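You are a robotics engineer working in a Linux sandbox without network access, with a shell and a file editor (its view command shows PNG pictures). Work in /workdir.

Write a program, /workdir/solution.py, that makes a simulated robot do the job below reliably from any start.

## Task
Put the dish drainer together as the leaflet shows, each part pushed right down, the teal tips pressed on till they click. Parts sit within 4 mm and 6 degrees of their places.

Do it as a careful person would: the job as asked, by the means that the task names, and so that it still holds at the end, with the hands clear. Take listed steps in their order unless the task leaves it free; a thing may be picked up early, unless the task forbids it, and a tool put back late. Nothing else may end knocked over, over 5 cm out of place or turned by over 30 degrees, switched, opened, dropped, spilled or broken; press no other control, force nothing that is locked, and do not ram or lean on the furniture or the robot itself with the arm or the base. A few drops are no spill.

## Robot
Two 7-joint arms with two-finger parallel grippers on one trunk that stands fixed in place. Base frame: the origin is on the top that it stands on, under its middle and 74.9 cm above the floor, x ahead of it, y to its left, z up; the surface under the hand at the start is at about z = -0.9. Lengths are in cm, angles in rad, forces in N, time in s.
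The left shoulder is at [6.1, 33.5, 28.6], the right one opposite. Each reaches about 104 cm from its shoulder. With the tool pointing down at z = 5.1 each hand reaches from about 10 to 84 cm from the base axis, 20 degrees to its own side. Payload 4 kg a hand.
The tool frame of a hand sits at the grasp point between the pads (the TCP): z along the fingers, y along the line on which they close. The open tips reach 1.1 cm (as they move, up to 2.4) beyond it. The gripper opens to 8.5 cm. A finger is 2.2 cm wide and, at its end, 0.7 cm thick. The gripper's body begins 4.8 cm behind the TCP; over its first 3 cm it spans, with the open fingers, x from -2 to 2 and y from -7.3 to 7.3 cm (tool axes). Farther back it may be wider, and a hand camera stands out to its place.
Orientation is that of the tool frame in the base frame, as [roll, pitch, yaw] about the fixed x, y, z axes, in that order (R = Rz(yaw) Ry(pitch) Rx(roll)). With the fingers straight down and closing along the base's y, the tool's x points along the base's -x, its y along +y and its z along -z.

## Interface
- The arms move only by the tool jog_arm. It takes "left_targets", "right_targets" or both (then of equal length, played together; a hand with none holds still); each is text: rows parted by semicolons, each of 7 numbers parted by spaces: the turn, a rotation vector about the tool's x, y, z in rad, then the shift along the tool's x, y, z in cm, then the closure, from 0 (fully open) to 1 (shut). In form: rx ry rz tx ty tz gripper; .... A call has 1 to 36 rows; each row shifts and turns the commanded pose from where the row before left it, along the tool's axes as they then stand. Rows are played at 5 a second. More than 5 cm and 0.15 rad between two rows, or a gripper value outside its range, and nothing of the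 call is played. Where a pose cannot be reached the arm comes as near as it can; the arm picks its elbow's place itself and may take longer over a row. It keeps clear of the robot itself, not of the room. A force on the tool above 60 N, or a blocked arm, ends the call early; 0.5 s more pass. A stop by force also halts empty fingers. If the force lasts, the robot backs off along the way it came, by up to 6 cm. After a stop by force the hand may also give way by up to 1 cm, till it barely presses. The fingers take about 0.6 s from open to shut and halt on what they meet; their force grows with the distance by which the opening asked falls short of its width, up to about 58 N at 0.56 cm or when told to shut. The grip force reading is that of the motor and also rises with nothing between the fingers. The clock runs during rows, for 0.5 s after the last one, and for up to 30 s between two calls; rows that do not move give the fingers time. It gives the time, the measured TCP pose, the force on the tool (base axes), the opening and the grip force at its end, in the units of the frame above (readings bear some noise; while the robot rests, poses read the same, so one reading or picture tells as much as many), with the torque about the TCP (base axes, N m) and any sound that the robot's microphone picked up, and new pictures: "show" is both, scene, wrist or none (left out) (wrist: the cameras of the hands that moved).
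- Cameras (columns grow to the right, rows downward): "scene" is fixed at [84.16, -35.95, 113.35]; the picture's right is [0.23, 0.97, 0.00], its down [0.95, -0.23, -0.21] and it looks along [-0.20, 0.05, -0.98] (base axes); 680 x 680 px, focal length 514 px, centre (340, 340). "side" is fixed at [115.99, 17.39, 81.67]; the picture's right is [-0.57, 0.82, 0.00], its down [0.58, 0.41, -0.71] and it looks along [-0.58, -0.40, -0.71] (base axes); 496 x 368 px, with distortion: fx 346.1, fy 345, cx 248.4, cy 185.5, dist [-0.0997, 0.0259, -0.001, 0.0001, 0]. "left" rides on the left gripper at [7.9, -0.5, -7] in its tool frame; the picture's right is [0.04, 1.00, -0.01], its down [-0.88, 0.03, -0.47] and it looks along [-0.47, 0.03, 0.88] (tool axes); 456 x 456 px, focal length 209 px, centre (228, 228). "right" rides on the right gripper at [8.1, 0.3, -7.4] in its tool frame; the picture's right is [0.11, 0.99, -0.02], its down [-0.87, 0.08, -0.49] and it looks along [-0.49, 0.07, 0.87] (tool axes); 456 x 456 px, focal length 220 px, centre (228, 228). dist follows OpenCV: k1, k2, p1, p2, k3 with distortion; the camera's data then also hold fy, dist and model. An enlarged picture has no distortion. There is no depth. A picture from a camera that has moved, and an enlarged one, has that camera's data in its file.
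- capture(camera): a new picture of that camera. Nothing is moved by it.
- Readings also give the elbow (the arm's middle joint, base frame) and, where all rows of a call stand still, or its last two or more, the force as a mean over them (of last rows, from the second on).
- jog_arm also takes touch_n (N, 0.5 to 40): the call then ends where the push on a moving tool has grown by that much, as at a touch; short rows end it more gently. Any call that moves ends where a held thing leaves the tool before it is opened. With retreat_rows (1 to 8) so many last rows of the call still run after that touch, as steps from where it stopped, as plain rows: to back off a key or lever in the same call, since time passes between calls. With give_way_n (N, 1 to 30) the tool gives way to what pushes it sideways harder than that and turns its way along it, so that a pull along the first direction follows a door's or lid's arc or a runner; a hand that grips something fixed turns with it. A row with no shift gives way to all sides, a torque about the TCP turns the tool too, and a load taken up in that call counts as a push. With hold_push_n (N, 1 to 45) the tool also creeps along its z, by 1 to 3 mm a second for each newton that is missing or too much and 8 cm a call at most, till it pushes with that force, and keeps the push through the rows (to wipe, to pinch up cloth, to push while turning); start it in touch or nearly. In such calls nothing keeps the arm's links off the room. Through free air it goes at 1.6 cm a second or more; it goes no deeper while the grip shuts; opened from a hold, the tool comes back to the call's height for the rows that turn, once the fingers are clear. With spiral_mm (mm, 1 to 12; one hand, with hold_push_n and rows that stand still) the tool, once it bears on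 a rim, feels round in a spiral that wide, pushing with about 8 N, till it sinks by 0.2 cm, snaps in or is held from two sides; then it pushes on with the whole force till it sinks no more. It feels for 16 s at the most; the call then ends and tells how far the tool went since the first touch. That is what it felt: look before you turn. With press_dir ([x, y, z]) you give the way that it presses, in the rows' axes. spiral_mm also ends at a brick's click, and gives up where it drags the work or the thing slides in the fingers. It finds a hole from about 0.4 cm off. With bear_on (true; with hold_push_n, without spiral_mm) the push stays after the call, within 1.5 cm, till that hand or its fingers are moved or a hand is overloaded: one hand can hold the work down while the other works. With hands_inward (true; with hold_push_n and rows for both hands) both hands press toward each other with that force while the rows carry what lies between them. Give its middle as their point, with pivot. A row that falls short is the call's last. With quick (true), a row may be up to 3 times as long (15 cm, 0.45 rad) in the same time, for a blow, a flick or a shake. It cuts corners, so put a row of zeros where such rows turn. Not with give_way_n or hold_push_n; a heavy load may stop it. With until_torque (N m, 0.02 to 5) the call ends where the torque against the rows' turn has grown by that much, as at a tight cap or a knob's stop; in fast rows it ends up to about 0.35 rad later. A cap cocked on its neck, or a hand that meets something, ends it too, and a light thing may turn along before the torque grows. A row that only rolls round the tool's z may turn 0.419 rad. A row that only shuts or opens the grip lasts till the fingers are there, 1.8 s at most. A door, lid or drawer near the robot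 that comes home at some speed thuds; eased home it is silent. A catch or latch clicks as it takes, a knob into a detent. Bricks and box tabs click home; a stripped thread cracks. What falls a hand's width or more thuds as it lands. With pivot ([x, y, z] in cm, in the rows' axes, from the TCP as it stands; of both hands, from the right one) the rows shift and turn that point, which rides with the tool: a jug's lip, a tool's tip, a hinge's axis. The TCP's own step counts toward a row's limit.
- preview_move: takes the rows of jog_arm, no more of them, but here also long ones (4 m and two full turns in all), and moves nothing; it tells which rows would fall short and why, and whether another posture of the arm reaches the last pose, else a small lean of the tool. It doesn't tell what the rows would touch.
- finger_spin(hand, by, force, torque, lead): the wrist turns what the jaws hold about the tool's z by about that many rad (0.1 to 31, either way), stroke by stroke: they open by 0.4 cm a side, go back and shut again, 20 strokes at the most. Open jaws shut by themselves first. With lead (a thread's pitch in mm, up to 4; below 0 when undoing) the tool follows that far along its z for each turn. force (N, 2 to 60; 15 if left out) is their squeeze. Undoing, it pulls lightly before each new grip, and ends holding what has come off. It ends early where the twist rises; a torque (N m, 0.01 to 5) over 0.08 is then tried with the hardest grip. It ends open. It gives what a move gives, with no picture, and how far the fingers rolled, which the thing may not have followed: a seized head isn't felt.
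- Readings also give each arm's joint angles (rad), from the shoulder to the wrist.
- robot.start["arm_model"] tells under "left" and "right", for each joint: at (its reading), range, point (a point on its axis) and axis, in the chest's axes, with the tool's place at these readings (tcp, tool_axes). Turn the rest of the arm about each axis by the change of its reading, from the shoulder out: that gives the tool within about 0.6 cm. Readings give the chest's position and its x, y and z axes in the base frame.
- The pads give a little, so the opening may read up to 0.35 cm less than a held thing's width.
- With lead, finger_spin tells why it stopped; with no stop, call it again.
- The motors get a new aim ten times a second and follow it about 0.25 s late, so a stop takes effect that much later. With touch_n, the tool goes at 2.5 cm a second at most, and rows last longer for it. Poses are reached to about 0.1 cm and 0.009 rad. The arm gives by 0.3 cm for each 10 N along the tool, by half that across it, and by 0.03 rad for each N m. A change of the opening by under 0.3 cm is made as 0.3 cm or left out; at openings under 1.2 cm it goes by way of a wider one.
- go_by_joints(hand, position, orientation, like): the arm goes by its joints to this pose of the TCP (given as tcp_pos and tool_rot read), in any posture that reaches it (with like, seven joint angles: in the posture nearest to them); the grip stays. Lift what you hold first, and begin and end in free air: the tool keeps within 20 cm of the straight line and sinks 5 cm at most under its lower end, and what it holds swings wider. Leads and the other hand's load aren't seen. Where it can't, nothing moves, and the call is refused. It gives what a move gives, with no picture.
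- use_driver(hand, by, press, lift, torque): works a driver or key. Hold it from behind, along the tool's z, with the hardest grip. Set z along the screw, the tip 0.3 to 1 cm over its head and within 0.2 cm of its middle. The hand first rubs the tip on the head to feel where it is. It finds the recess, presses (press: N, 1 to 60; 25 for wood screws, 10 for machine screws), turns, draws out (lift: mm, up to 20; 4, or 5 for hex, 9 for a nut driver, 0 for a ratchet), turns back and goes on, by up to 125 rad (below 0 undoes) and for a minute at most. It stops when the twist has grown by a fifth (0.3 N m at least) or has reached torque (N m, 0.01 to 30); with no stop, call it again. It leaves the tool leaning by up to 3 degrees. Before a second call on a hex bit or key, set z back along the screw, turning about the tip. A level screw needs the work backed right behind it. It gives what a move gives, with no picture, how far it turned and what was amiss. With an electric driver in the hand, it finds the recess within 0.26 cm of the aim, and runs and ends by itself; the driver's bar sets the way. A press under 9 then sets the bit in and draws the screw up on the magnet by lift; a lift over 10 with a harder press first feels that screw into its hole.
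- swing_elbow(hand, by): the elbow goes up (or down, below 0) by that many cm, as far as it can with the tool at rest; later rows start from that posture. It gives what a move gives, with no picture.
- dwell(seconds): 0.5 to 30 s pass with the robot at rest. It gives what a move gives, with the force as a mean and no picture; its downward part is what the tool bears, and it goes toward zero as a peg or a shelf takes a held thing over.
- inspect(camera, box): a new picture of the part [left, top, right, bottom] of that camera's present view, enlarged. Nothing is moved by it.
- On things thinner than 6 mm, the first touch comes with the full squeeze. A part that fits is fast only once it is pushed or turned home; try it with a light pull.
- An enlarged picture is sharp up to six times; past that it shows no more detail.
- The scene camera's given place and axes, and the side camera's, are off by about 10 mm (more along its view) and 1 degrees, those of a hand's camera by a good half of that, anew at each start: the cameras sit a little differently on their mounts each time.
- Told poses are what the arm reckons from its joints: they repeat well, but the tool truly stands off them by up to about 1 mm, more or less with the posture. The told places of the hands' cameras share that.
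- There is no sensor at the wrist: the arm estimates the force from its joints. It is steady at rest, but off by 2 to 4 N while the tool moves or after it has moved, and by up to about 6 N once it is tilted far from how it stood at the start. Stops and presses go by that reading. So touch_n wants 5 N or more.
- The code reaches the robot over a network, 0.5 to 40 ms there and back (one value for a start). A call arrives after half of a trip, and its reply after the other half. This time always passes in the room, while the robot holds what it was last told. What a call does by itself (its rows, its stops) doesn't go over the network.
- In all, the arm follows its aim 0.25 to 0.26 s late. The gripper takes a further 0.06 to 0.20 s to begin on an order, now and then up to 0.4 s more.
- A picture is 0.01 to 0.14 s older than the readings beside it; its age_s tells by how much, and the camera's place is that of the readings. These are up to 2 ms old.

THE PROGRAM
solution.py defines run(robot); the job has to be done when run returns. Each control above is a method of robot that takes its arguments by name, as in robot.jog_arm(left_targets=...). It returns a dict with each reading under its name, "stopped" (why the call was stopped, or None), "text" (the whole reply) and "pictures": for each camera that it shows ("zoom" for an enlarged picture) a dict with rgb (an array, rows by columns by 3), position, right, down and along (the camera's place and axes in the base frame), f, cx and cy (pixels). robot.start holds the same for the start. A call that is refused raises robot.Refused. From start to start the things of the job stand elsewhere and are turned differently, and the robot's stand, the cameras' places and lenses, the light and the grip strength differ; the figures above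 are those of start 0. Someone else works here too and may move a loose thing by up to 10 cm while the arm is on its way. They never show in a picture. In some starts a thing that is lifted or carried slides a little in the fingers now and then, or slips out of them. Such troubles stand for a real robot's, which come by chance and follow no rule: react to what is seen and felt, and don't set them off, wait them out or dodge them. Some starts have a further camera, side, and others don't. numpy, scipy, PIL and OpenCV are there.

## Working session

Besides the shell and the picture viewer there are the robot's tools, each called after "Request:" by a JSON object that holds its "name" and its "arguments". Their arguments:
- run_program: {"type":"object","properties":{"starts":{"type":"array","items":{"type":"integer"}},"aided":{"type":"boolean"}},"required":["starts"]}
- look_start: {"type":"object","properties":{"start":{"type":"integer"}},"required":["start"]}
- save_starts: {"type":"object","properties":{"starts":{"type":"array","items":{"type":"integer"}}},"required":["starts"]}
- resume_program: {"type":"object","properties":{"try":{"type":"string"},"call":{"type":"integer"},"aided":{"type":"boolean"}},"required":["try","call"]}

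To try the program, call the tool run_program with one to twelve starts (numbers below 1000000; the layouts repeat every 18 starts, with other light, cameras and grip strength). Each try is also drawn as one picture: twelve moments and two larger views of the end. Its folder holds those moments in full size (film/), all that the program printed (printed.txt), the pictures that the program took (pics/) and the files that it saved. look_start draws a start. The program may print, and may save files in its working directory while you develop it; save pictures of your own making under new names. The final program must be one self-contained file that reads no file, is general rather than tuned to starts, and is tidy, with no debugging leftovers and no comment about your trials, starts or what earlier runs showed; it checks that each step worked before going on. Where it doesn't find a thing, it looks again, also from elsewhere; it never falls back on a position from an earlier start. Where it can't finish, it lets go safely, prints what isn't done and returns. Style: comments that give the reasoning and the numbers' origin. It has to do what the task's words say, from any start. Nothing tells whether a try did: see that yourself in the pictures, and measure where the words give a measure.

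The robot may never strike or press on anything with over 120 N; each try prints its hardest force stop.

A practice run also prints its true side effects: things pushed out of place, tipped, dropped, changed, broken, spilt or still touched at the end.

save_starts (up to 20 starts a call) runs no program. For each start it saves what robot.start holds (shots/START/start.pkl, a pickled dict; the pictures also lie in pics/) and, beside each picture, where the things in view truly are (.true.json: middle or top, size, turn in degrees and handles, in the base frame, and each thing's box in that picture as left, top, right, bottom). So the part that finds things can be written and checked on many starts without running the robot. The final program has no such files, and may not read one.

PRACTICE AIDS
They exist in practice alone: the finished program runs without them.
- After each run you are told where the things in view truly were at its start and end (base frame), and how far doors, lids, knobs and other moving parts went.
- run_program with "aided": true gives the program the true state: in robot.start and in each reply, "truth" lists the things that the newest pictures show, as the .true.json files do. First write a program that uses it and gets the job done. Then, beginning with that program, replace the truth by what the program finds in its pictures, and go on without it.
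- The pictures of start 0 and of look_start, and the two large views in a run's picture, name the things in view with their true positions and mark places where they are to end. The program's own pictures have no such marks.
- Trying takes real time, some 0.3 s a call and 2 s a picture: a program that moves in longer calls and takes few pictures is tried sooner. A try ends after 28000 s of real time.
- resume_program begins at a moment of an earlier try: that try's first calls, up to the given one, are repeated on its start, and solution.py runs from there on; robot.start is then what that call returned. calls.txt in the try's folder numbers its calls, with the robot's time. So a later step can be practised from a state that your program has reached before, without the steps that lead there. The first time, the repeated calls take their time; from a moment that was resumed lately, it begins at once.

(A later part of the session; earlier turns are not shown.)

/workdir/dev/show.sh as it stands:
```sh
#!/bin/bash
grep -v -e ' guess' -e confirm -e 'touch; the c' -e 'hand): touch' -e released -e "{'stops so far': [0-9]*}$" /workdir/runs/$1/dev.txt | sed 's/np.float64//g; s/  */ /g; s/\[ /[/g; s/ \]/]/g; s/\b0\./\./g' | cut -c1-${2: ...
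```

View /tmp/m.png

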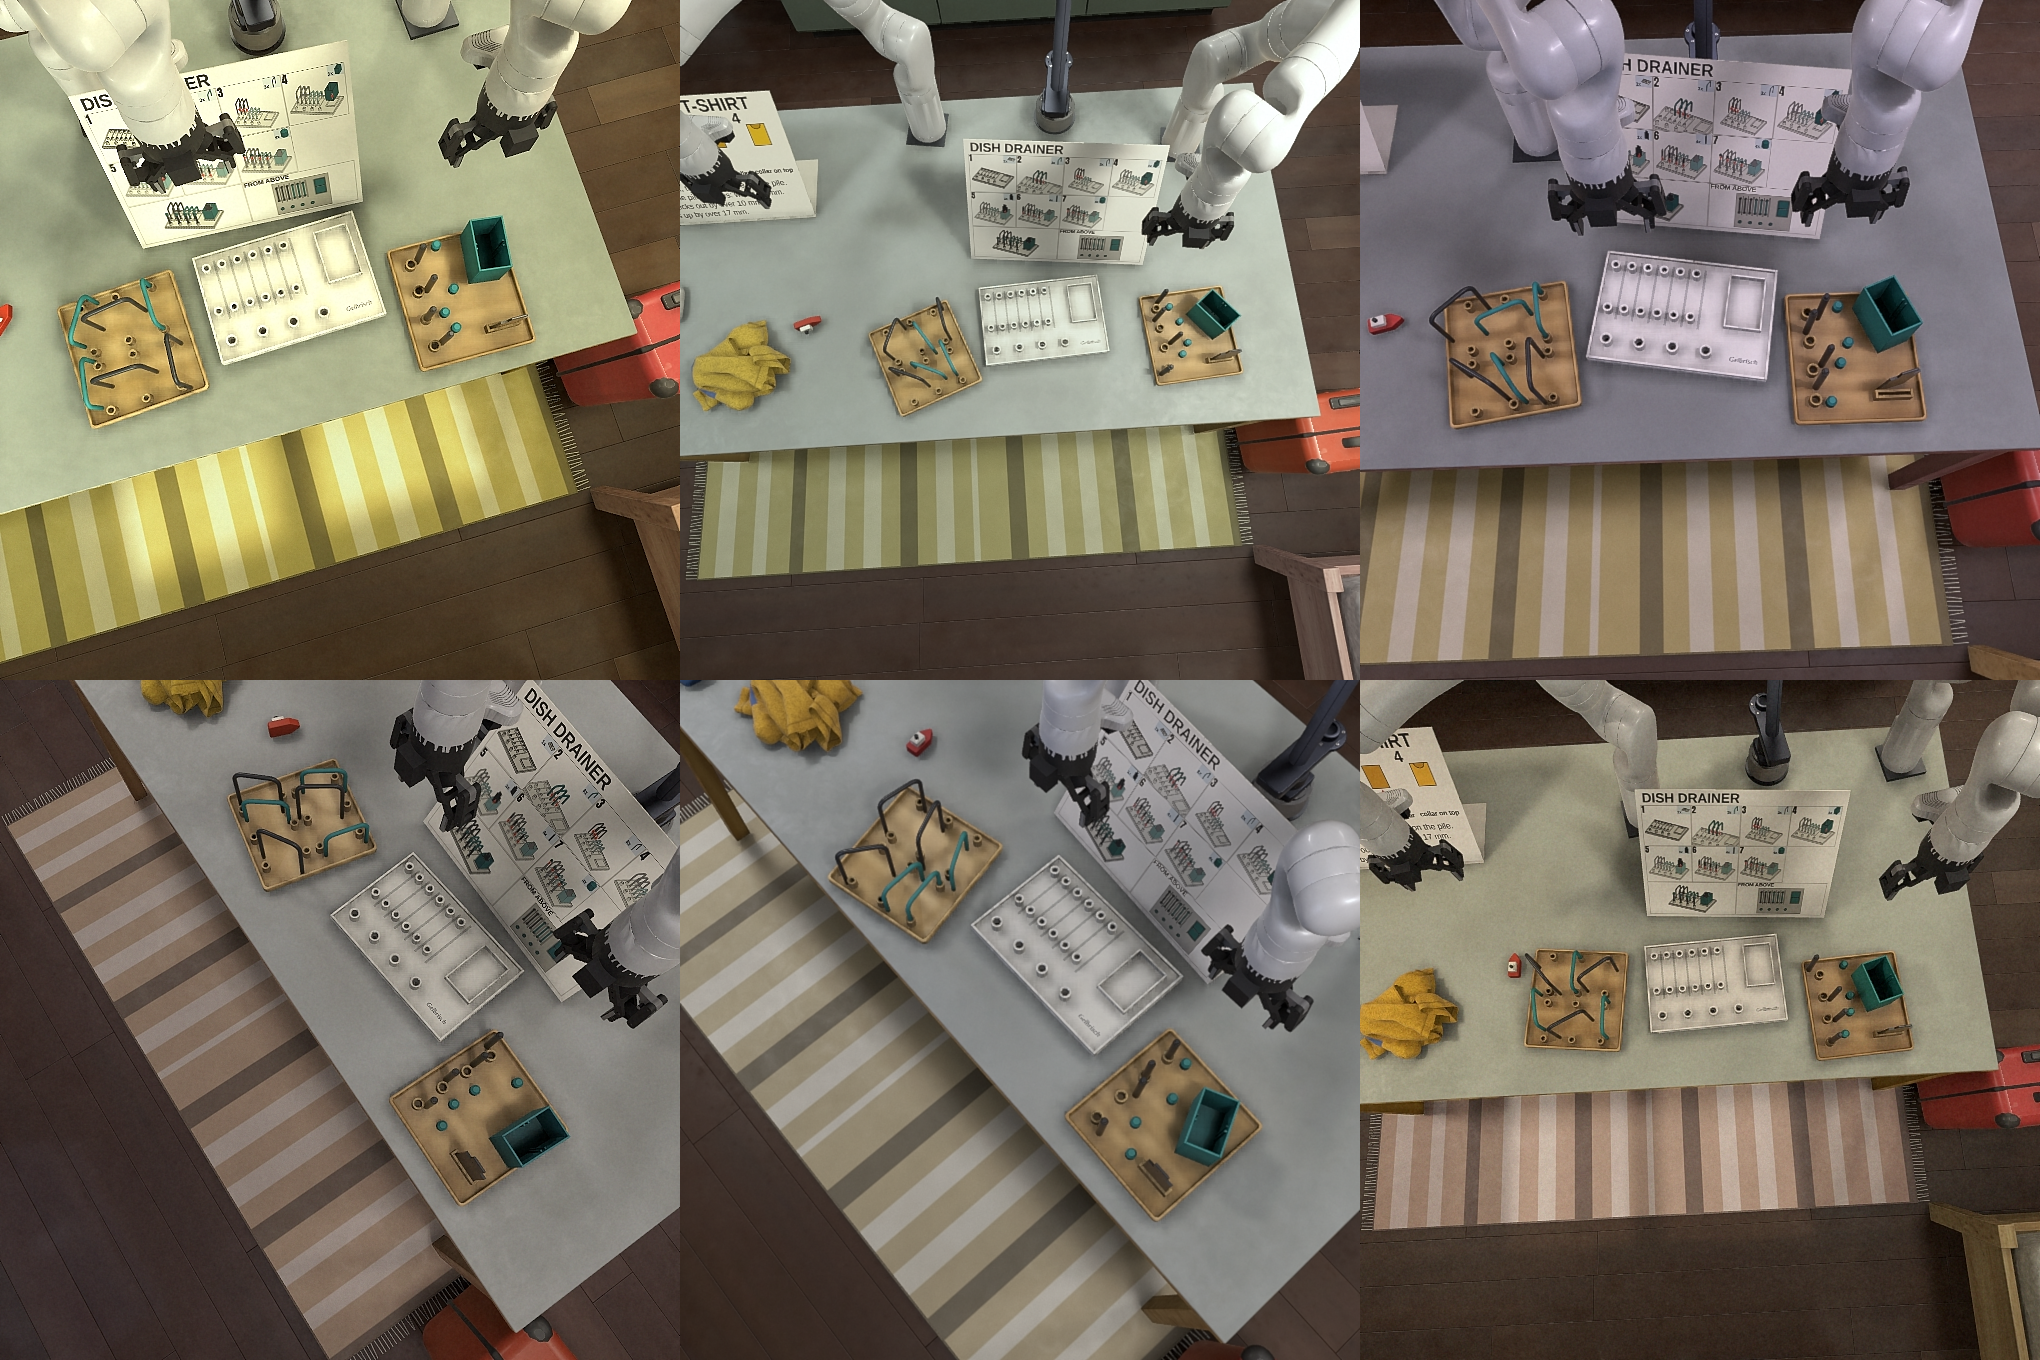

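Request:
{"name": "run_program", "arguments": {"starts": [36,37,38,39,40,41,42,43,45,46]}}

```text
start 36: the program ran to its end; ended at 2056 s after 1338 calls; force stops 0; side effects: none; picture: runs/023_start36/film.png
truly, at the start (base frame, cm): drainer base middle [53.0, -26.4, 0.7], turned 82.0 degrees; tall black hoop middle [43.4, -63.4, 5.0], turned -64.0 degrees; tall black hoop middle [56.0, -59.5, 5.0], turned 16.0 degrees; tall black hoop middle [46.3, -51.5, 5.0], turned -157.0 degrees; low teal hoop middle [50.5, -66.2, 3.2], turned -94.0 degrees; low teal hoop middle [44.0, -56.4, 3.2], turned -106.0 degrees; low teal hoop middle [55.7, -52.1, 3.2], turned -103.0 degrees; black peg middle [72.2, -4.5, 4.5], turned 10.0 degrees; black peg middle [67.6, -1.9, 4.5], turned 67.0 degrees; black peg middle [62.6, -1.7, 4.5], turned -170.0 degrees; black peg middle [54.8, -4.5, 4.5], turned 169.0 degrees; cutlery holder middle [62.6, 7.9, 4.0], turned -83.0 degrees; black divider middle [73.5, 8.4, 5.1], turned 83.0 degrees; teal tip middle [71.3, -0.9, 0.5], turned 178.0 degrees; teal tip middle [66.7, 1.7, 0.5], turned 162.0 degrees; teal tip middle [63.0, 2.8, 0.5], turned 111.0 degrees
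truly, at the end (base frame, cm): drainer base middle [52.9, -26.4, 0.7], turned 82.0 degrees; tall black hoop middle [48.0, -39.2, 6.0], turned -98.0 degrees; tall black hoop middle [48.5, -36.3, 6.0], turned 82.0 degrees; tall black hoop middle [48.8, -33.4, 6.0], turned -98.0 degrees; low teal hoop middle [50.0, -24.8, 4.2], turned -98.0 degrees; low teal hoop middle [49.6, -27.6, 4.2], turned -98.0 degrees; low teal hoop middle [49.2, -30.5, 4.2], turned -98.0 degrees; black peg middle [60.4, -22.7, 5.4], turned -15.0 degrees; black peg middle [59.6, -28.4, 5.4], turned 44.0 degrees; black peg middle [58.8, -34.0, 5.4], turned 151.0 degrees; black peg middle [58.0, -39.7, 5.4], turned 130.0 degrees; cutlery holder middle [51.2, -15.8, 4.9], turned -98.0 degrees; black divider middle [51.2, -15.8, 6.4], turned 82.0 degrees; teal tip middle [57.9, -39.6, 10.3], turned 79.0 degrees; teal tip middle [59.6, -28.4, 10.3], turned 19.0 degrees; teal tip middle [58.8, -34.0, 10.3], turned 14.0 degrees
Trying anew, as a tall hoop near the low hoop has been moved.
Trying anew, as the divider is no longer where it was.
Trying anew, as the hand met something on its way down to the tip.
Trying anew, as no tip was found that can be taken.
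Trying anew, as no tip was found that can be taken.
Trying anew, as no tip was found that can be taken.
Trying anew, as no tip was found that can be taken.
Trying anew, as no tip was found that can be taken.
Trying anew, as no tip was found that can be taken.
Trying anew, as no tip was found that can be taken.
Trying anew, as no tip was found that can be taken.
Trying anew, as no tip was found that can be taken.
Trying anew, as no tip was found that can be taken.
Trying anew, as no tip was found that can be taken.
Trying anew, as no tip was found that can be taken.
Giving up, as a tip could not be fitted.
Not fitted: 1 x tip

start 37: the program ran to its end; ended at 1234 s after 916 calls; force stops 0; side effects: none; picture: runs/023_start37/film.png
truly, at the start (base frame, cm): drainer base middle [49.9, -9.2, 0.7], turned 84.0 degrees; tall black hoop middle [54.6, -39.3, 4.9], turned -125.0 degrees; tall black hoop middle [65.3, -39.1, 4.9], turned 68.0 degrees; tall black hoop middle [56.3, -34.5, 4.9], turned 74.0 degrees; low teal hoop middle [68.8, -44.8, 3.1], turned -123.0 degrees; low teal hoop middle [57.5, -46.2, 3.1], turned -112.0 degrees; low teal hoop middle [65.9, -33.7, 3.1], turned -96.0 degrees; black peg middle [62.2, 26.1, 4.3], turned 38.0 degrees; black peg middle [59.1, 24.2, 4.3], turned 67.0 degrees; black peg middle [55.7, 21.4, 4.3], turned 22.0 degrees; black peg middle [51.6, 18.9, 4.3], turned -37.0 degrees; cutlery holder middle [48.4, 30.1, 3.9], turned -58.0 degrees; black divider middle [56.9, 34.9, 4.9], turned 124.0 degrees; teal tip middle [60.3, 30.9, 0.5], turned -141.0 degrees; teal tip middle [56.2, 27.2, 0.5], turned -85.0 degrees; teal tip middle [53.7, 25.2, 0.5], turned 19.0 degrees
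truly, at the end (base frame, cm): drainer base middle [49.7, -9.2, 0.7], turned 84.0 degrees; tall black hoop middle [45.5, -21.5, 5.9], turned -96.0 degrees; tall black hoop middle [45.6, -18.7, 5.9], turned 84.0 degrees; tall black hoop middle [45.9, -16.0, 5.9], turned 84.0 degrees; low teal hoop middle [46.9, -7.7, 4.2], turned -96.0 degrees; low teal hoop middle [46.6, -10.5, 4.2], turned -96.0 degrees; low teal hoop middle [46.3, -13.3, 4.2], turned -96.0 degrees; black peg middle [56.1, -10.8, 5.2], turned 3.0 degrees; black peg middle [56.7, -5.4, 5.2], turned 46.0 degrees; black peg middle [55.0, -21.8, 5.2], turned -12.0 degrees; black peg middle [55.6, -16.3, 5.2], turned -71.0 degrees; cutlery holder middle [47.8, 1.0, 4.8], turned -96.0 degrees; black divider middle [47.8, 1.0, 6.2], turned 84.0 degrees; teal tip middle [56.7, -5.4, 9.9], turned -72.0 degrees; teal tip middle [55.6, -16.3, 9.9], turned -15.0 degrees; teal tip middle [56.1, -10.7, 9.9], turned 87.0 degrees
The dish drainer is put together.

start 38: the program ran to its end; ended at 1046 s after 801 calls; force stops 0; side effects: none; picture: runs/023_start38/film.png
truly, at the start (base frame, cm): drainer base middle [42.2, 2.1, 0.8], turned 84.0 degrees; tall black hoop middle [58.5, -34.1, 4.7], turned 156.0 degrees; tall black hoop middle [44.1, -32.7, 4.7], turned 48.0 degrees; tall black hoop middle [45.3, -26.9, 4.7], turned -106.0 degrees; low teal hoop middle [52.1, -24.5, 3.1], turned -75.0 degrees; low teal hoop middle [47.0, -38.0, 3.1], turned 59.0 degrees; low teal hoop middle [53.9, -31.3, 3.1], turned 116.0 degrees; black peg middle [56.8, 29.2, 4.2], turned 178.0 degrees; black peg middle [50.5, 29.9, 4.2], turned 10.0 degrees; black peg middle [46.2, 30.1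, 4.2], turned -125.0 degrees; black peg middle [43.2, 30.9, 4.2], turned -161.0 degrees; cutlery holder middle [48.3, 41.1, 3.8], turned 93.0 degrees; black divider middle [59.7, 38.3, 4.7], turned 73.0 degrees; teal tip middle [58.4, 32.7, 0.6], turned 27.0 degrees; teal tip middle [52.5, 33.9, 0.6], turned -62.0 degrees; teal tip middle [48.3, 34.7, 0.6], turned 58.0 degrees
truly, at the end (base frame, cm): drainer base middle [42.0, 1.7, 0.8], turned 83.0 degrees; tall black hoop middle [37.8, -9.8, 5.5], turned 83.0 degrees; tall black hoop middle [38.1, -7.2, 5.6], turned 83.0 degrees; tall black hoop middle [38.4, -4.6, 5.6], turned -97.0 degrees; low teal hoop middle [39.3, 3.2, 4.0], turned -97.0 degrees; low teal hoop middle [38.7, -2.0, 3.9], turned 83.0 degrees; low teal hoop middle [39.0, 0.6, 3.9], turned 83.0 degrees; black peg middle [48.0, 0.1, 5.0], turned 141.0 degrees; black peg middle [48.6, 5.2, 5.0], turned 22.0 degrees; black peg middle [47.4, -5.1, 5.0], turned -163.0 degrees; black peg middle [46.7, -10.2, 5.0], turned 147.0 degrees; cutlery holder middle [40.2, 11.5, 4.6], turned 83.0 degrees; black divider middle [40.2, 11.5, 6.0], turned -97.0 degrees; teal tip middle [46.7, -10.2, 9.4], turned 49.0 degrees; teal tip middle [48.0, 0.1, 9.5], turned -9.0 degrees; teal tip middle [47.4, -5.1, 9.4], turned 123.0 degrees
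Trying anew, as the left arm stopped in row 5 (left hand): the held thing left the tool; the commanded pose is now the measured one.
The dish drainer is put together.

start 39: the program ran to its end; ended at 850 s after 771 calls; force stops 0; side effects: none; picture: runs/023_start39/film.png
truly, at the start (base frame, cm): drainer base middle [56.9, 0.9, 1.4], turned 101.0 degrees; tall black hoop middle [65.4, -32.2, 5.4], turned -102.0 degrees; tall black hoop middle [73.8, -27.7, 5.4], turned 165.0 degrees; tall black hoop middle [59.7, -21.8, 5.4], turned 111.0 degrees; low teal hoop middle [71.6, -24.1, 3.7], turned 164.0 degrees; low teal hoop middle [64.0, -26.0, 3.7], turned -48.0 degrees; low teal hoop middle [68.3, -20.0, 3.7], turned -59.0 degrees; black peg middle [67.6, 29.2, 4.9], turned -153.0 degrees; black peg middle [60.0, 31.2, 4.9], turned -98.0 degrees; black peg middle [54.8, 27.4, 4.9], turned 107.0 degrees; black peg middle [50.4, 27.9, 4.9], turned 154.0 degrees; cutlery holder middle [53.7, 39.6, 4.4], turned 137.0 degrees; black divider middle [63.2, 42.3, 5.5], turned 103.0 degrees; teal tip middle [62.7, 33.8, 1.2], turned 30.0 degrees; teal tip middle [59.9, 35.0, 1.2], turned -79.0 degrees; teal tip middle [54.9, 33.1, 1.2], turned 75.0 degrees
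truly, at the end (base frame, cm): drainer base middle [56.9, 0.9, 1.4], turned 101.0 degrees; tall black hoop middle [55.9, -9.1, 6.3], turned -78.0 degrees; tall black hoop middle [56.5, -11.8, 6.3], turned 101.0 degrees; tall black hoop middle [55.4, -6.4, 6.3], turned 101.0 degrees; low teal hoop middle [54.9, -3.7, 4.6], turned 101.0 degrees; low teal hoop middle [54.4, -1.1, 4.6], turned -79.0 degrees; low teal hoop middle [53.8, 1.4, 4.6], turned -79.0 degrees; black peg middle [67.5, 29.2, 4.9], turned -153.0 degrees; black peg middle [65.4, -9.2, 5.7], turned -133.0 degrees; black peg middle [63.3, 1.2, 5.8], turned 72.0 degrees; black peg middle [64.4, -4.0, 5.8], turned 121.0 degrees; cutlery holder middle [52.2, 9.8, 5.3], turned 101.0 degrees; black divider middle [52.2, 9.8, 6.7], turned 100.0 degrees; teal tip middle [62.6, 33.8, 1.2], turned 30.0 degrees; teal tip middle [59.8, 35.0, 1.2], turned -79.0 degrees; teal tip middle [54.8, 33.1, 1.2], turned 75.0 degrees
Trying anew, as no peg was found that can be taken.
Trying anew, as no peg was found that can be taken.
Trying anew, as no peg was found that can be taken.
Trying anew, as no peg was found that can be taken.
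Trying anew, as no peg was found that can be taken.
Trying anew, as no peg was found that can be taken.
Trying anew, as no peg was found that can be taken.
Trying anew, as no peg was found that can be taken.
Trying anew, as no peg was found that can be taken.
Trying anew, as no peg was found that can be taken.
Trying anew, as no peg was found that can be taken.
Trying anew, as no peg was found that can be taken.
Giving up, as a peg could not be fitted.
Not fitted: 1 x peg, 4 x tip

start 40: the program ran to its end; ended at 1767 s after 1179 calls; force stops 0; side effects: none; picture: runs/023_start40/film.png
truly, at the start (base frame, cm): drainer base middle [60.7, -4.0, 1.1], turned 100.0 degrees; tall black hoop middle [69.9, -44.1, 5.5], turned -58.0 degrees; tall black hoop middle [75.5, -35.0, 5.5], turned -74.0 degrees; tall black hoop middle [63.1, -33.1, 5.5], turned 139.0 degrees; low teal hoop middle [78.8, -39.3, 3.6], turned 137.0 degrees; low teal hoop middle [65.3, -38.1, 3.6], turned -11.0 degrees; low teal hoop middle [71.9, -26.6, 3.6], turned 159.0 degrees; black peg middle [69.5, 20.2, 4.9], turned -50.0 degrees; black peg middle [65.1, 21.0, 4.9], turned -43.0 degrees; black peg middle [58.9, 19.0, 4.9], turned 123.0 degrees; black peg middle [54.2, 16.8, 4.9], turned -31.0 degrees; cutlery holder middle [54.1, 29.0, 4.4], turned 16.0 degrees; black divider middle [67.6, 33.3, 5.5], turned 105.0 degrees; teal tip middle [70.3, 24.9, 0.9], turned -41.0 degrees; teal tip middle [63.5, 25.0, 0.9], turned -139.0 degrees; teal tip middle [58.0, 21.8, 0.9], turned -155.0 degrees
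truly, at the end (base frame, cm): drainer base middle [60.7, -4.0, 1.1], turned 100.0 degrees; tall black hoop middle [59.4, -14.8, 6.4], turned -80.0 degrees; tall black hoop middle [59.9, -17.6, 6.4], turned -80.0 degrees; tall black hoop middle [58.9, -11.9, 6.4], turned 100.0 degrees; low teal hoop middle [58.4, -9.0, 4.6], turned 100.0 degrees; low teal hoop middle [57.9, -6.2, 4.6], turned -80.0 degrees; low teal hoop middle [57.4, -3.3, 4.6], turned 100.0 degrees; black peg middle [66.5, 1.8, 5.8], turned -55.0 degrees; black peg middle [67.6, -3.8, 5.8], turned -62.0 degrees; black peg middle [68.5, -9.4, 5.8], turned 102.0 degrees; black peg middle [69.6, -15.1, 5.8], turned -67.0 degrees; cutlery holder middle [55.7, 5.7, 5.3], turned 100.0 degrees; black divider middle [55.7, 5.7, 6.9], turned 100.0 degrees; teal tip middle [67.6, -3.8, 10.7], turned -5.0 degrees; teal tip middle [68.5, -9.4, 10.7], turned -110.0 degrees; teal tip middle [54.0, 16.3, 1.0], turned -97.0 degrees
Trying anew, as the tip does not stand in its place.
Trying anew, as the right arm stopped in row 5 (right hand): the held thing left the tool; the commanded pose is now the measured one.
Trying anew, as no tip was found that can be taken.
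Trying anew, as no tip was found that can be taken.
Trying anew, as no tip was found that can be taken.
Trying anew, as no tip was found that can be taken.
Trying anew, as no tip was found that can be taken.
Trying anew, as no tip was found that can be taken.
Trying anew, as no tip was found that can be taken.
Trying anew, as no tip was found that can be taken.
Trying anew, as no tip was found that can be taken.
Trying anew, as no tip was found that can be taken.
Trying anew, as no tip was found that can be taken.
Trying anew, as no tip was found that can be taken.
Giving up, as a tip could not be fitted.
Not fitted: 1 x tip

start 41: the program ran to its end; ended at 1030 s after 789 calls; force stops 0; side effects: none; picture: runs/023_start41/film.png
truly, at the start (base frame, cm): drainer base middle [46.0, -3.8, 0.7], turned 94.0 degrees; tall black hoop middle [46.9, -35.3, 4.9], turned 56.0 degrees; tall black hoop middle [54.9, -43.0, 4.9], turned -133.0 degrees; tall black hoop middle [58.2, -31.1, 4.9], turned 30.0 degrees; low teal hoop middle [55.5, -40.2, 3.1], turned -128.0 degrees; low teal hoop middle [43.3, -39.4, 3.1], turned 57.0 degrees; low teal hoop middle [46.7, -27.3, 3.1], turned -104.0 degrees; black peg middle [62.9, 19.1, 4.3], turned 67.0 degrees; black peg middle [57.5, 17.5, 4.3], turned -89.0 degrees; black peg middle [52.2, 18.1, 4.3], turned 49.0 degrees; black peg middle [48.3, 16.9, 4.3], turned -173.0 degrees; cutlery holder middle [53.5, 32.3, 3.9], turned -94.0 degrees; black divider middle [63.8, 30.5, 4.9], turned 88.0 degrees; teal tip middle [62.9, 23.2, 0.6], turned -172.0 degrees; teal tip middle [59.2, 21.5, 0.6], turned 156.0 degrees; teal tip middle [54.9, 21.7, 0.6], turned 61.0 degrees
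truly, at the end (base frame, cm): drainer base middle [46.0, -3.8, 0.7], turned 94.0 degrees; tall black hoop middle [43.5, -11.1, 5.8], turned 95.0 degrees; tall black hoop middle [43.7, -13.9, 5.8], turned -85.0 degrees; tall black hoop middle [44.0, -16.6, 5.8], turned 94.0 degrees; low teal hoop middle [43.3, -8.3, 4.0], turned -86.0 degrees; low teal hoop middle [43.1, -5.6, 4.0], turned 95.0 degrees; low teal hoop middle [42.9, -2.8, 4.0], turned -86.0 degrees; black peg middle [53.4, -15.1, 5.2], turned 41.0 degrees; black peg middle [53.0, -9.7, 5.2], turned -115.0 degrees; black peg middle [52.6, -4.2, 5.2], turned 24.0 degrees; black peg middle [52.2, 1.1, 5.2], turned 160.0 degrees; cutlery holder middle [42.3, 5.9, 4.8], turned -86.0 degrees; black divider middle [42.3, 5.9, 6.2], turned 94.0 degrees; teal tip middle [53.0, -9.7, 9.9], turned -109.0 degrees; teal tip middle [52.7, -4.2, 9.8], turned 160.0 degrees; teal tip middle [52.2, 1.1, 9.9], turned 170.0 degrees
The dish drainer is put together.

start 42: the program ran to its end; ended at 1997 s after 1246 calls; force stops 0; side effects: none; picture: runs/023_start42/film.png
truly, at the start (base frame, cm): drainer base middle [48.2, -2.1, 1.4], turned -23.0 degrees; tall black hoop middle [40.1, -40.9, 5.4], turned -153.0 degrees; tall black hoop middle [49.4, -42.8, 5.4], turned -29.0 degrees; tall black hoop middle [47.1, -50.3, 5.4], turned -120.0 degrees; low teal hoop middle [43.7, -35.7, 3.7], turned 61.0 degrees; low teal hoop middle [38.0, -45.6, 3.7], turned -146.0 degrees; low teal hoop middle [53.8, -37.5, 3.7], turned 46.0 degrees; black peg middle [60.5, 10.5, 4.9], turned -144.0 degrees; black peg middle [53.6, 13.4, 4.9], turned -84.0 degrees; black peg middle [50.3, 15.9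, 4.9], turned 10.0 degrees; black peg middle [49.8, 19.0, 4.9], turned 172.0 degrees; cutlery holder middle [57.2, 25.9, 4.4], turned 158.0 degrees; black divider middle [66.5, 21.1, 5.5], turned 57.0 degrees; teal tip middle [63.6, 15.8, 1.2], turned -155.0 degrees; teal tip middle [58.4, 18.5, 1.2], turned -27.0 degrees; teal tip middle [55.4, 18.3, 1.2], turned 42.0 degrees
truly, at the end (base frame, cm): drainer base middle [46.7, -3.2, 1.4], turned -17.0 degrees; tall black hoop middle [38.3, 2.4, 6.3], turned -17.0 degrees; tall black hoop middle [35.8, 3.2, 6.3], turned -17.0 degrees; tall black hoop middle [40.9, 1.6, 6.3], turned -17.0 degrees; low teal hoop middle [48.6, -0.8, 4.6], turned 162.0 degrees; low teal hoop middle [46.1, 0.0, 4.6], turned -18.0 degrees; low teal hoop middle [43.5, 0.8, 4.6], turned 162.0 degrees; black peg middle [33.7, -5.8, 5.8], turned -134.0 degrees; black peg middle [38.8, -7.4, 5.8], turned -116.0 degrees; black peg middle [43.8, -8.9, 5.7], turned 23.0 degrees; black peg middle [48.9, -10.5, 5.8], turned 155.0 degrees; cutlery holder middle [56.8, -3.3, 5.3], turned -17.0 degrees; black divider middle [56.8, -3.3, 6.7], turned -18.0 degrees; teal tip middle [38.8, -7.4, 10.3], turned -124.0 degrees; teal tip middle [33.7, -5.8, 10.3], turned 27.0 degrees; teal tip middle [33.6, -2.3, 2.0], turned -152.0 degrees
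Trying anew, as the tip does not stand in its place.
Trying anew, as the tip does not stand in its place.
Trying anew, as no tip was found that can be taken.
Trying anew, as no tip was found that can be taken.
Trying anew, as no tip was found that can be taken.
Trying anew, as no tip was found that can be taken.
Trying anew, as no tip was found that can be taken.
Trying anew, as no tip was found that can be taken.
Trying anew, as no tip was found that can be taken.
Trying anew, as no tip was found that can be taken.
Trying anew, as no tip was found that can be taken.
Trying anew, as no tip was found that can be taken.
Trying anew, as no tip was found that can be taken.
Trying anew, as no tip was found that can be taken.
Giving up, as a tip could not be fitted.
Not fitted: 1 x tip

start 43: the program ran to its end; ended at 4922 s after 3109 calls; force stops 0; side effects: none; picture: runs/023_start43/film.png
truly, at the start (base frame, cm): drainer base middle [40.5, -18.2, 0.9], turned 79.0 degrees; tall black hoop middle [40.9, -60.6, 4.8], turned -33.0 degrees; tall black hoop middle [43.4, -55.1, 4.8], turned -95.0 degrees; tall black hoop middle [41.7, -50.2, 4.8], turned -126.0 degrees; low teal hoop middle [50.6, -60.8, 3.2], turned 75.0 degrees; low teal hoop middle [51.9, -54.9, 3.2], turned 19.0 degrees; low teal hoop middle [51.9, -49.0, 3.2], turned -148.0 degrees; black peg middle [62.4, -1.3, 4.3], turned 36.0 degrees; black peg middle [57.8, -0.2, 4.3], turned -62.0 degrees; black peg middle [54.6, 1.9, 4.3], turned -96.0 degrees; black peg middle [48.6, 2.0, 4.3], turned 177.0 degrees; cutlery holder middle [55.2, 11.5, 3.9], turned 48.0 degrees; black divider middle [64.7, 10.3, 4.9], turned 77.0 degrees; teal tip middle [61.8, 4.1, 0.7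], turned -122.0 degrees; teal tip middle [57.3, 2.7, 0.7], turned 143.0 degrees; teal tip middle [53.3, 6.4, 0.7], turned -106.0 degrees
truly, at the end (base frame, cm): drainer base middle [40.4, -18.2, 0.9], turned 78.0 degrees; tall black hoop middle [35.7, -26.8, 5.7], turned 78.0 degrees; tall black hoop middle [35.2, -29.5, 5.7], turned -102.0 degrees; tall black hoop middle [36.2, -24.3, 5.7], turned -102.0 degrees; low teal hoop middle [37.8, -16.5, 4.0], turned 79.0 degrees; low teal hoop middle [36.8, -21.7, 4.0], turned 78.0 degrees; low teal hoop middle [37.3, -19.0, 4.0], turned -101.0 degrees; black peg middle [62.4, -1.2, 4.3], turned 36.0 degrees; black peg middle [57.8, -0.2, 4.3], turned -62.0 degrees; black peg middle [54.5, 1.9, 4.3], turned -96.0 degrees; black peg middle [48.6, 2.0, 4.3], turned 178.0 degrees; cutlery holder middle [39.5, -8.4, 4.7], turned 79.0 degrees; black divider middle [39.4, -8.4, 13.3], turned 78.0 degrees; teal tip middle [61.8, 4.1, 0.7], turned -122.0 degrees; teal tip middle [57.2, 2.7, 0.7], turned 143.0 degrees; teal tip middle [53.2, 6.4, 0.7], turned -105.0 degrees
Trying anew, as the left arm stopped in row 14 (left hand): the held thing left the tool; the commanded pose is now the measured one.
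Trying anew, as the fingers missed the divider.
Trying anew, as the fingers missed the divider.
Trying anew, as the divider is no longer where it was.
Trying anew, as no divider was found that can be taken.
Trying anew, as the fingers missed the divider.
Trying anew, as the fingers missed the divider.
Trying anew, as no divider was found that can be taken.
Trying anew, as the fingers missed the divider.
Trying anew, as no divider was found that can be taken.
Trying anew, as the divider is no longer where it was.
Trying anew, as no divider was found that can be taken.
Giving up, as a divider could not be fitted.
Not fitted: 1 x divider, 4 x peg, 4 x tip

start 45: the program ran to its end; ended at 979 s after 783 calls; force stops 0; side effects: none; picture: runs/023_start45/film.png
truly, at the start (base frame, cm): drainer base middle [48.1, 2.8, 1.2], turned 89.0 degrees; tall black hoop middle [55.2, -17.8, 5.3], turned -128.0 degrees; tall black hoop middle [42.3, -24.3, 5.3], turned -60.0 degrees; tall black hoop middle [55.4, -25.1, 5.3], turned 72.0 degrees; low teal hoop middle [44.7, -32.0, 3.6], turned 74.0 degrees; low teal hoop middle [44.4, -19.5, 3.6], turned 116.0 degrees; low teal hoop middle [53.7, -29.7, 3.6], turned -88.0 degrees; black peg middle [59.9, 26.9, 4.7], turned -36.0 degrees; black peg middle [55.9, 27.4, 4.7], turned -116.0 degrees; black peg middle [52.5, 24.9, 4.7], turned -117.0 degrees; black peg middle [44.1, 28.9, 4.7], turned -12.0 degrees; cutlery holder middle [50.4, 37.7, 4.3], turned -103.0 degrees; black divider middle [61.8, 37.8, 5.3], turned 84.0 degrees; teal tip middle [60.4, 31.6, 1.0], turned 140.0 degrees; teal tip middle [55.7, 30.5, 1.0], turned -53.0 degrees; teal tip middle [53.0, 29.3, 1.0], turned 44.0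 degrees
truly, at the end (base frame, cm): drainer base middle [48.1, 2.8, 1.2], turned 88.0 degrees; tall black hoop middle [44.8, -9.7, 6.2], turned -91.0 degrees; tall black hoop middle [44.9, -4.2, 6.2], turned -92.0 degrees; tall black hoop middle [44.8, -7.0, 6.2], turned 89.0 degrees; low teal hoop middle [45.1, 4.1, 4.5], turned 88.0 degrees; low teal hoop middle [45.0, -1.5, 4.5], turned 88.0 degrees; low teal hoop middle [45.1, 1.3, 4.5], turned -91.0 degrees; black peg middle [54.6, 7.0, 5.6], turned -69.0 degrees; black peg middle [54.5, 1.6, 5.6], turned -145.0 degrees; black peg middle [54.2, -9.2, 5.6], turned -150.0 degrees; black peg middle [54.4, -3.8, 5.6], turned -45.0 degrees; cutlery holder middle [45.4, 12.6, 5.2], turned -92.0 degrees; black divider middle [45.4, 12.6, 6.6], turned -92.0 degrees; teal tip middle [54.5, 1.6, 10.2], turned 168.0 degrees; teal tip middle [54.4, -3.8, 10.3], turned -10.0 degrees; teal tip middle [54.6, 7.0, 10.2], turned 72.0 degrees
The dish drainer is put together.

start 46: the program ran to its end; ended at 1464 s after 1135 calls; force stops 0; side effects: none; picture: runs/023_start46/film.png
truly, at the start (base frame, cm): drainer base middle [49.2, -2.9, 1.2], turned 88.0 degrees; tall black hoop middle [53.6, -42.0, 5.5], turned -97.0 degrees; tall black hoop middle [65.6, -37.7, 5.5], turned -123.0 degrees; tall black hoop middle [53.6, -34.6, 5.5], turned -66.0 degrees; low teal hoop middle [63.1, -31.2, 3.7], turned 92.0 degrees; low teal hoop middle [61.8, -27.2, 3.7], turned 102.0 degrees; low teal hoop middle [52.7, -28.4, 3.7], turned -59.0 degrees; black peg middle [68.1, 21.8, 5.0], turned 20.0 degrees; black peg middle [59.4, 21.5, 5.0], turned 163.0 degrees; black peg middle [56.5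, 20.4, 5.0], turned -88.0 degrees; black peg middle [51.3, 20.7, 5.0], turned 129.0 degrees; cutlery holder middle [56.3, 32.9, 4.5], turned 114.0 degrees; black divider middle [67.3, 32.8, 5.6], turned 87.0 degrees; teal tip middle [67.0, 27.6, 1.0], turned 149.0 degrees; teal tip middle [62.8, 24.6, 1.0], turned 19.0 degrees; teal tip middle [55.8, 26.0, 1.0], turned 82.0 degrees
truly, at the end (base frame, cm): drainer base middle [49.2, -2.9, 1.2], turned 88.0 degrees; tall black hoop middle [45.9, -10.3, 6.5], turned -92.0 degrees; tall black hoop middle [45.7, -16.1, 6.5], turned -91.0 degrees; tall black hoop middle [45.8, -13.2, 6.5], turned -91.0 degrees; low teal hoop middle [46.0, -7.4, 4.7], turned 89.0 degrees; low teal hoop middle [46.1, -1.6, 4.7], turned 89.0 degrees; low teal hoop middle [46.0, -4.5, 4.7], turned -91.0 degrees; black peg middle [56.1, 1.6, 5.9], turned 4.0 degrees; black peg middle [54.8, -7.6, 3.1], turned 35.0 degrees; black peg middle [56.0, -4.1, 5.9], turned -105.0 degrees; black peg middle [55.7, -15.5, 5.9], turned 82.0 degrees; cutlery holder middle [46.4, 7.5, 5.4], turned 89.0 degrees; black divider middle [46.4, 7.6, 6.9], turned -92.0 degrees; teal tip middle [39.6, 44.9, 0.5], turned -149.0 degrees; teal tip middle [55.8, -15.4, 10.7], turned 92.0 degrees; teal tip middle [52.8, -2.9, 1.9], turned 31.0 degrees
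Trying anew, as the tip does not stand in its place.
Trying anew, as the peg is not seen where it was.
Trying anew, as the peg is not seen where it was.
Trying anew, as the tip does not stand in its place.
Trying anew, as the peg is not seen where it was.
Trying anew, as the peg is not seen where it was.
Trying anew, as the peg is not seen where it was.
Trying anew, as the peg is not seen where it was.
Trying anew, as the peg is not seen where it was.
Trying anew, as the peg is not seen where it was.
Trying anew, as the peg is not seen where it was.
Giving up, as a tip could not be fitted.
Not fitted: 3 x tip
```

```bash
cd /workdir && cat dev/ev.sh; cat dev/hooks.py; cat dev/tips.py; python3 dev/tips.py '023*' | cut -c1-220 | head -80
```

```text
#!/bin/bash
# events of a run from time $2 to $3, without the routine lines
bash /workdir/dev/show.sh $1 400 | awk -v a=${2:-0} -v b=${3:-1e9} '$1>=a && $1<=b' | grep -v -e ' lock ' -e ' CAL' -e ' push ' -e ' sight ' -e 'pre-grasp \(1\|\.[6-9]\)' -e '> jog_arm.* touch' -e 'CHECK \(1\|\.[6-9]\)' -e ' fallen ' -e 'missing {}' -e 'practice drop' -e thud -e go_by -e SWING | sed -E 's/(\.[0-9][0-9])[0-9]+/\1/g; s/([0-9][0-9]\.[0-9])[0-9]/\1/g; s/black |teal //g' | cut -c1-${W:-130}


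# ---- DEV HOOKS
import pickle, time, os
np.set_printoptions(precision=3,suppress=True,linewidth=200)
_views=[]; _calls=[]; _t0=time.time(); _rig=[]
_out=open('dev.txt','w')
def D(*a):
    print('%6.1f'%(_rig[0].state['t'] if _rig else 0),'#%d'%len(_calls),*a,file=_out,flush=True)
_look=Rig.look
def _look2(self,camera,*a,**k):
    vs=_look(self,camera,*a,**k)
    for i,v in enumerate(vs):
        v.n=len(_views)
        _views.append(dict(camera=camera,tools=v.tools,robot=vars(v.robot),station=v.station,t=self.state['t'],call=len(_calls)-len(vs)+i+1,mounts=dict(self.scene.mounts),scale=self.scene.scale,
            things=[(t.kind,t.frame.copy(),t.hand,t.place is not None) for t in self.scene.things],truth=self.state.get('truth')))
    return vs
Rig.look=_look2
_call=Rig.call
def _call2(self,name,**k):
    if not _rig: _rig.append(self)
    t=time.time(); r=_call(self,name,**k)
    _calls.append((name,k,{a:b for a,b in r.items() if a not in('pictures',)},time.time()-t))
    ex={a:b for a,b in r.items() if a not in self.robot.start and a not in('taken','truth') and 'mean force' not in a and 'joints allow' not in a and 'stopped in' not in a and a!='stops so far' and 'hardest' not in a}
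    if name!='inspect' and (r['stopped'] or ex): D('   >',name,{a:b for a,b in k.items() if 'targets' not in a},(r['stopped'] or '')[:90].replace('the force on the tool changed by as much as was asked','touch'),ex)
    return r
Rig.call=_call2
_run=run
def run(robot):
    try: _run(robot)
    finally:
        pickle.dump((_views,_calls),open('log.pkl','wb'))
        D('real %.0f s; calls %.0f s of which pictures %.0f s (%d)'%(time.time()-_t0,sum(c[3] for c in _calls),sum(c[3] for c in _calls if c[0]=='inspect'),len(_views)))
# drop practice: only when aided
_rng=np.random.default_rng(); _drop={}
_carry=Job.carry
def _carry2(self,arm,tool):
    if self.load(arm) and _drop.pop('now',0):
        self.lift(arm)
        path=[arm.within_reach(self.planner.lifted(s,self.load(arm))) for s in arm.path([raised(tool,(arm.aim-tool)[2,3])],pace=3)]
        k=int(_rng.uniform(0,.85)*len(path))
        if k: arm.move(*path[:k],pace=3.5)
        arm.move(*path[k:k+2],pace=2,opening=self.held.grasp.width+1.5); arm.move(rest=3); arm.grip(0)
        raise Trouble('practice drop')
    _carry(self,arm,tool)
Job.carry=_carry2
_fill=Job.fill
def _fill2(self,place):
    if 'truth' not in self.rig.robot.start: return _fill(self,place)
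    if place.part or place.on and not place.on.part or getattr(place,'tried',0): return
    place.tried=1; _drop['now']=_rng.uniform()<DROP_P.get(place.kind,1)
    try: _fill(self,place)
    except Trouble as t:
        D('FAILED',t)
        if self.holding(): self.put_aside()
Job.fill=_fill2
_recount=Survey.recount
def _recount2(self,spot):
    _recount(self,spot)
    if 'truth' in self.rig.robot.start:
        T=self.rig.call('capture',camera='scene').get('truth') or []
        D('  TRUTH',[(t['name'],t['centre'],t['tilt'],t['yaw']) for t in (T['things'] if isinstance(T,dict) else T) if t.get('tilt',0)>6])
        for k in KIT:
            if self.missing(k): D('LOST',k); KIT[k]-=self.missing(k)
Survey.recount=_recount2
_choose=Job.choose
def _choose2(self,place,parts):
    if 'truth' in self.rig.robot.start and (not parts or getattr(place,'none',0)>=2): self.doubt=None; raise Trouble('skipped')
    try: return _choose(self,place,parts)
    except Trouble: place.none=getattr(place,'none',0)+1; raise
Job.choose=_choose2
_over=Job.look_over
Job.look_over=lambda self: _over(self) if all(p.part for p in self.places) else None
DROP_P={'low hoop':.15,'tall hoop':.15}
# one line for each press on a tip
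import sys,glob,re
for d in sorted(sum((glob.glob('/workdir/runs/'+a) for a in sys.argv[1:]),[])):
    out=[];cur=None
    for l in open(d+'/dev.txt'):
        w=l.split()
        if '=== PLAN' in l or '=== TAMP' in l:
            cur=None
            if w[5]=='tip':
                m=re.search(r'lean \S+ (\S+)',l); cur=[('T' if 'TAMP' in l else '')+w[6][0]+(m[1][1:] if m else '')]; out.append(cur)
        elif cur is not None:
            m=re.search(r' (push (\d+)|touch \S+) \[([^\]]*)\]',l)
            if m:
                v=[float(x) for x in m[3].split()]
                cur.append(('%s:'%m[2] if m[2] else '')+'%d'%round(v[2]*100))
            if "'snap'" in l or 'click' in l: cur.append('*')
            m=re.search(r'CHECK (\S+) \d+ \[([^\]]*)\] tilt (\S+)',l)
            if m and float(m[1])<.85: cur.append('C%s'%m[1][1:])
    print(d.split('start')[1],' | '.join(' '.join(c).replace('* ','*') for c in out if len(c)>1))
36 r.16 71 12:67 | Tr 65 12:60 20:46 26:18 *26:-1 | r.47 63 12:59 | Tr 62 12:59 20:51 26:17 *26:-2 | r.16 62 12:62 | Tr 65 12:61 20:51 26:20 *26:-3
37 r.16 60 12:46 | Tr 39 12:33 *20:-1 | l.16 57 12:50 | Tr 39 12:24 *20:-11 | l.00 51 12:50 | Tr 36 12:33 *20:-9 | l.00 46 12:42 | Tr 33 12:28 *20:-13 C.42
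38 l.00 66 12:60 | Tr 60 12:56 20:44 *26:2 | l.00 58 12:52 | Tr 46 12:47 20:34 *26:-10 | l.00 69 12:55 | Tl 47 12:41 *20:-3 | l.31 *8 C.69
39 
40 r.16 73 12:73 | Tr 65 12:54 20:36 26:27 31:26 37:25 44:22 | r.03 84 12:66 | Tr 76 12:66 20:47 *26:-2 | l.31 72 12:70 | Tr 63 12:53 20:39 26:26 *31:-14 | l.16 80 12:61 | Tr 79 12:61 20:45 26:36 *31:-5
41 l.00 70 12:61 | Tr 59 12:55 20:43 26:10 *26:-2 | l.00 75 12:73 | Tr 57 12:55 20:41 26:9 *26:-9 | l.00 71 12:59 | Tr 49 12:45 20:31 26:21 *31:-17 | l.00 60 12:60 | Tl 56 12:51 20:40 *26:-13 C.72
42 l.00 44 12:33 | Tr 43 12:32 20:27 26:18 31:-280 C.29 | l.01 67 12:60 C.18 | l.03 70 12:59 | Tr 68 12:58 20:39 26:24 *31:-14 | l.00 68 12:54 | Tr 51 12:38 20:24 *26:-16 | r.94 74 12:64 | Tr 65 12:51 20:28 26:19 *31:-22
43 
45 l.00 68 12:58 | Tr 78 12:73 20:40 20:38 *26:-3 | l.00 78 12:54 | Tr 50 12:44 *20:-8 | l.00 78 12:66 | Tl 67 12:53 20:34 *26:-11 | l.00 54 12:50 | Tl 46 12:40 *20:-10 C.70
46 l.16 70 12:68 | Tr 57 12:53 20:45 26:31 31:6 *37:-13 | l.00 66 12:61 | Tr 52 12:45 20:38 26:24 31:22 37:21 44:19 | r.13 -7 12:-13 C.17
```

```bash
cd /workdir && grep -n -A32 '=== PLAN 12' runs/023_start40/dev.txt | cut -d- -f2- | sed -E 's/ +/ /g' | cut -c1-210 | head -42; echo; grep -A62 '=== PLAN 12' runs/023_start42/dev.txt | sed -E 's/ +/ /g' | grep -v '> jog_arm.* touch' | cut -c1-210 | head -24
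```

```text
203: 698.0 #543 === PLAN 12 tip right cost 1.6 at [53.2 20.671 0.018] lean 0.16 0.16 open 3.4 [0. 0. 2.142]
 713.9 #547 pre-grasp 1.0 82 [ 0.15 0.03 -0. ] [ 0. 0. -0.]
 718.9 #551 pre-grasp 1.0 86 [ 0.006 -0.007 0. ] [ 0. 0. -0.]
 723.3 #554 gripped 1.75 of 1.76 [-0.4, 3.0, -0.2] [-0.22 -0.064 -0.049]
 730.5 #557 lookout 0 [57.754 13.499 32. ]
 733.7 #562 sight 2 1.75 peg 0.98/163 base 0.83/487 tip 1.00/36 [-0.09 0.01 0.05] [-0.004 -0. 0. ]
 736.1 #565 sight 2 1.75 peg 0.97/155 base 0.87/477 tip 1.00/34 [0.03 0.02 0. ] [-0.001 -0.001 0. ]
 739.8 #567 > jog_arm {'touch_n': 9.0} stopped in row 7 (right hand): touch; the {}
 741.2 #568 > jog_arm {'touch_n': 9.0} stopped in row 5 (right hand): touch; the {}
 741.2 #568 touch 0.73 [ 0.026 -0.031 0.726] [3.0, 1.3, 1.8]
 742.7 #569 push 12 [-0.094 -0.061 0.726] [3.9, 2.9, 12.2] 1.75
 749.0 #578 CHECK 1.00 0 [0.018 0.153 0.856] tilt 0.021 tip base [60.674 -4.001 -0.473]
 749.0 #578 === TAMP 12 tip right
 751.7 #583 CHECK 0.99 0 [0.057 0.14 0.839] tilt 0.019 tip base [60.652 -4.013 -0.465]
 756.2 #585 > jog_arm {'touch_n': 9.0} stopped in row 7 (right hand): touch; the {}
 757.7 #586 > jog_arm {'touch_n': 9.0} stopped in row 5 (right hand): touch; the {}
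 757.7 #586 touch 0.65 [0.075 0.032 0.651] [1.2, 0.8, 2.9]
 759.2 #587 push 12 [-0.125 -0.108 0.541] [1.5, 0.6, 11.3] 0.0
 760.7 #588 push 20 [-0.155 -0.108 0.361] [-0.1, 1.2, 18.9] 0.0
 762.2 #589 push 26 [-0.115 -0.088 0.271] [0.1, 1.5, 25.1] 0.0
 763.8 #590 push 31 [-0.075 -0.078 0.261] [1.1, 1.1, 30.8] 0.0
 765.3 #591 push 37 [-0.075 -0.048 0.251] [0.0, 1.2, 35.9] 0.0
 766.8 #592 push 44 [-0.075 -0.038 0.221] [2.5, 1.8, 43.8] 0.0
 770.8 #599 CHECK 1.00 0 [ 0.022 -0.214 0.395] tilt 0.260 tip base [60.622 -3.995 -0.494]
 770.8 #599 TROUBLE the tip does not stand in its place
 796.5 #626 SEARCH [69.825, -14.818] 266 20
 796.5 #626 missing {}
14.784 10.203] lean 0.26 0.03 open 3.4 [0. 0. 2.342]
 806.7 #627 lookout 1 [51.419 3.358 32. ]
 815.2 #630 pre-grasp 1.0 61 [ 0.019 -0.018 0. ] [ 0. -0. 0.001]
 818.3 #633 pre-grasp 1.0 59 [-0.024 0.011 0. ] [ 0. -0. 0.001]
 822.8 #636 gripped 1.68 of 1.76 [1.0, 1.2, 1.2] [0.02 0.017 0.044]
 828.3 #643 sight 2 1.68 peg 0.98/205 base 0.79/592 tip 1.00/40 [ 0.01 0.02 -0.04] [ 0.005 -0.004 -0. ]
 830.7 #646 sight 2 1.68 peg 0.98/196 base 0.82/530 tip 1.00/41 [-0.02 0.01 0.05] [-0. 0.002 -0. ]
 834.2 #648 > jog_arm {'touch_n': 9.0} stopped in row 7 (right hand): touch; the {}
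 835.5 #649 > jog_arm {'touch_n': 9.0} stopped in row 4 (right hand): touch; the {}
 835.5 #649 touch 0.83 [0.079 0.016 0.84 ] [-0.1, 1.8, 1.8]
 837.0 #650 push 12 [-0.031 -0.004 0.66 ] [1.5, 3.3, 10.3] 1.68
 843.7 #659 CHECK 0.98 0 [0.071 0.061 0.784] tilt 0.100 tip base [60.573 -3.982 -0.602]
 843.7 #659 === TAMP 12 tip right
 846.1 #664 CHECK 0.98 0 [0.074 0.021 0.871] tilt 0.101 tip base [60.586 -3.981 -0.525]
 850.4 #666 > jog_arm {'touch_n': 9.0} stopped in row 6 (right hand): touch; the {}

 671.5 #536 === PLAN 12 tip left cost 0.4 at [55.477 18.271 0.479] lean 0.00 0.00 open 3.2 [0. 0. 1.845]
 676.1 #538 pre-grasp 1.0 80 [ 0.044 0.031 -0. ] [ 0. 0. -0.]
 680.9 #542 pre-grasp 1.0 84 [ 0.005 -0.018 -0.001] [-0. 0. 0.]
 685.3 #545 gripped 1.58 of 1.63 [0.0, 0.3, 0.4] [-0.095 0.019 0.088]
 691.1 #552 SLID (np.float64(0.0), 25) -8.25 10.5
 691.1 #552 sight 2 1.55 peg 0.99/184 base 0.87/533 tip 1.00/20 [-0.2 0.03 -0.94] [-0.008 0.132 -0. ]
 693.6 #555 sight 2 1.55 peg 0.99/163 base 0.87/504 tip 0.90/20 [-0.22 -0.03 0.16] [-0.009 -0.103 0.001]
 698.3 #558 touch 0.43 [-0.036 -0.018 0.44 ] [-0.1, 2.2, 2.1]
 699.9 #559 push 12 [-0.066 0.042 0.33 ] [-1.4, -0.4, 11.1] 1.55
 706.0 #568 CHECK 0.98 0 [ 0.16 -0.048 0.823] tilt 0.104 tip base [48.239 -2.029 -0.092]
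 706.0 #568 === TAMP 12 tip right
 716.9 #571 lookout 1 [31.953 25.142 32. ]
 723.4 #577 CHECK 0.93 0 [ 0.098 -0.096 0.792] tilt 0.108 tip base [48.196 -2.004 -0.101]
 730.7 #581 touch 0.43 [0.083 0.201 0.428] [2.6, 0.6, 4.5]
 732.2 #582 push 12 [0.013 0.061 0.318] [3.4, 1.7, 12.6] 0.0
 733.7 #583 push 20 [-0.047 0.061 0.268] [3.9, 2.8, 18.6] 0.0
 735.2 #584 push 26 [0.083 0.191 0.178] [5.6, 4.3, 24.5] 0.0
 736.7 #585 push 31 [-0.507 -0.509 -2.802] [0.2, 0.1, 0.8] 0.0
 741.1 #590 BASE refound 0.7801822323462415 [-1.521 -1.144 0.054] 0.11017424512555096
 741.1 #592 CHECK 0.29 0 [ 0.139 -0.132 0.2 ] tilt 0.044 tip base [46.655 -3.141 -0.085]
 741.1 #592 TROUBLE the tip does not stand in its place
 755.2 #594 SWING right 4.8 [ 0.607 0.586 -1.316 1.353 0.702 1.85 0.316]
 757.5 #595 swung 0.4 [ 0.986 0.335 -0.503 1.365 0.367 1.655 0.66 ] [-0.007 0.018 -0.016]
 768.2 #619 SEARCH [33.659, -5.886] 266 20
```

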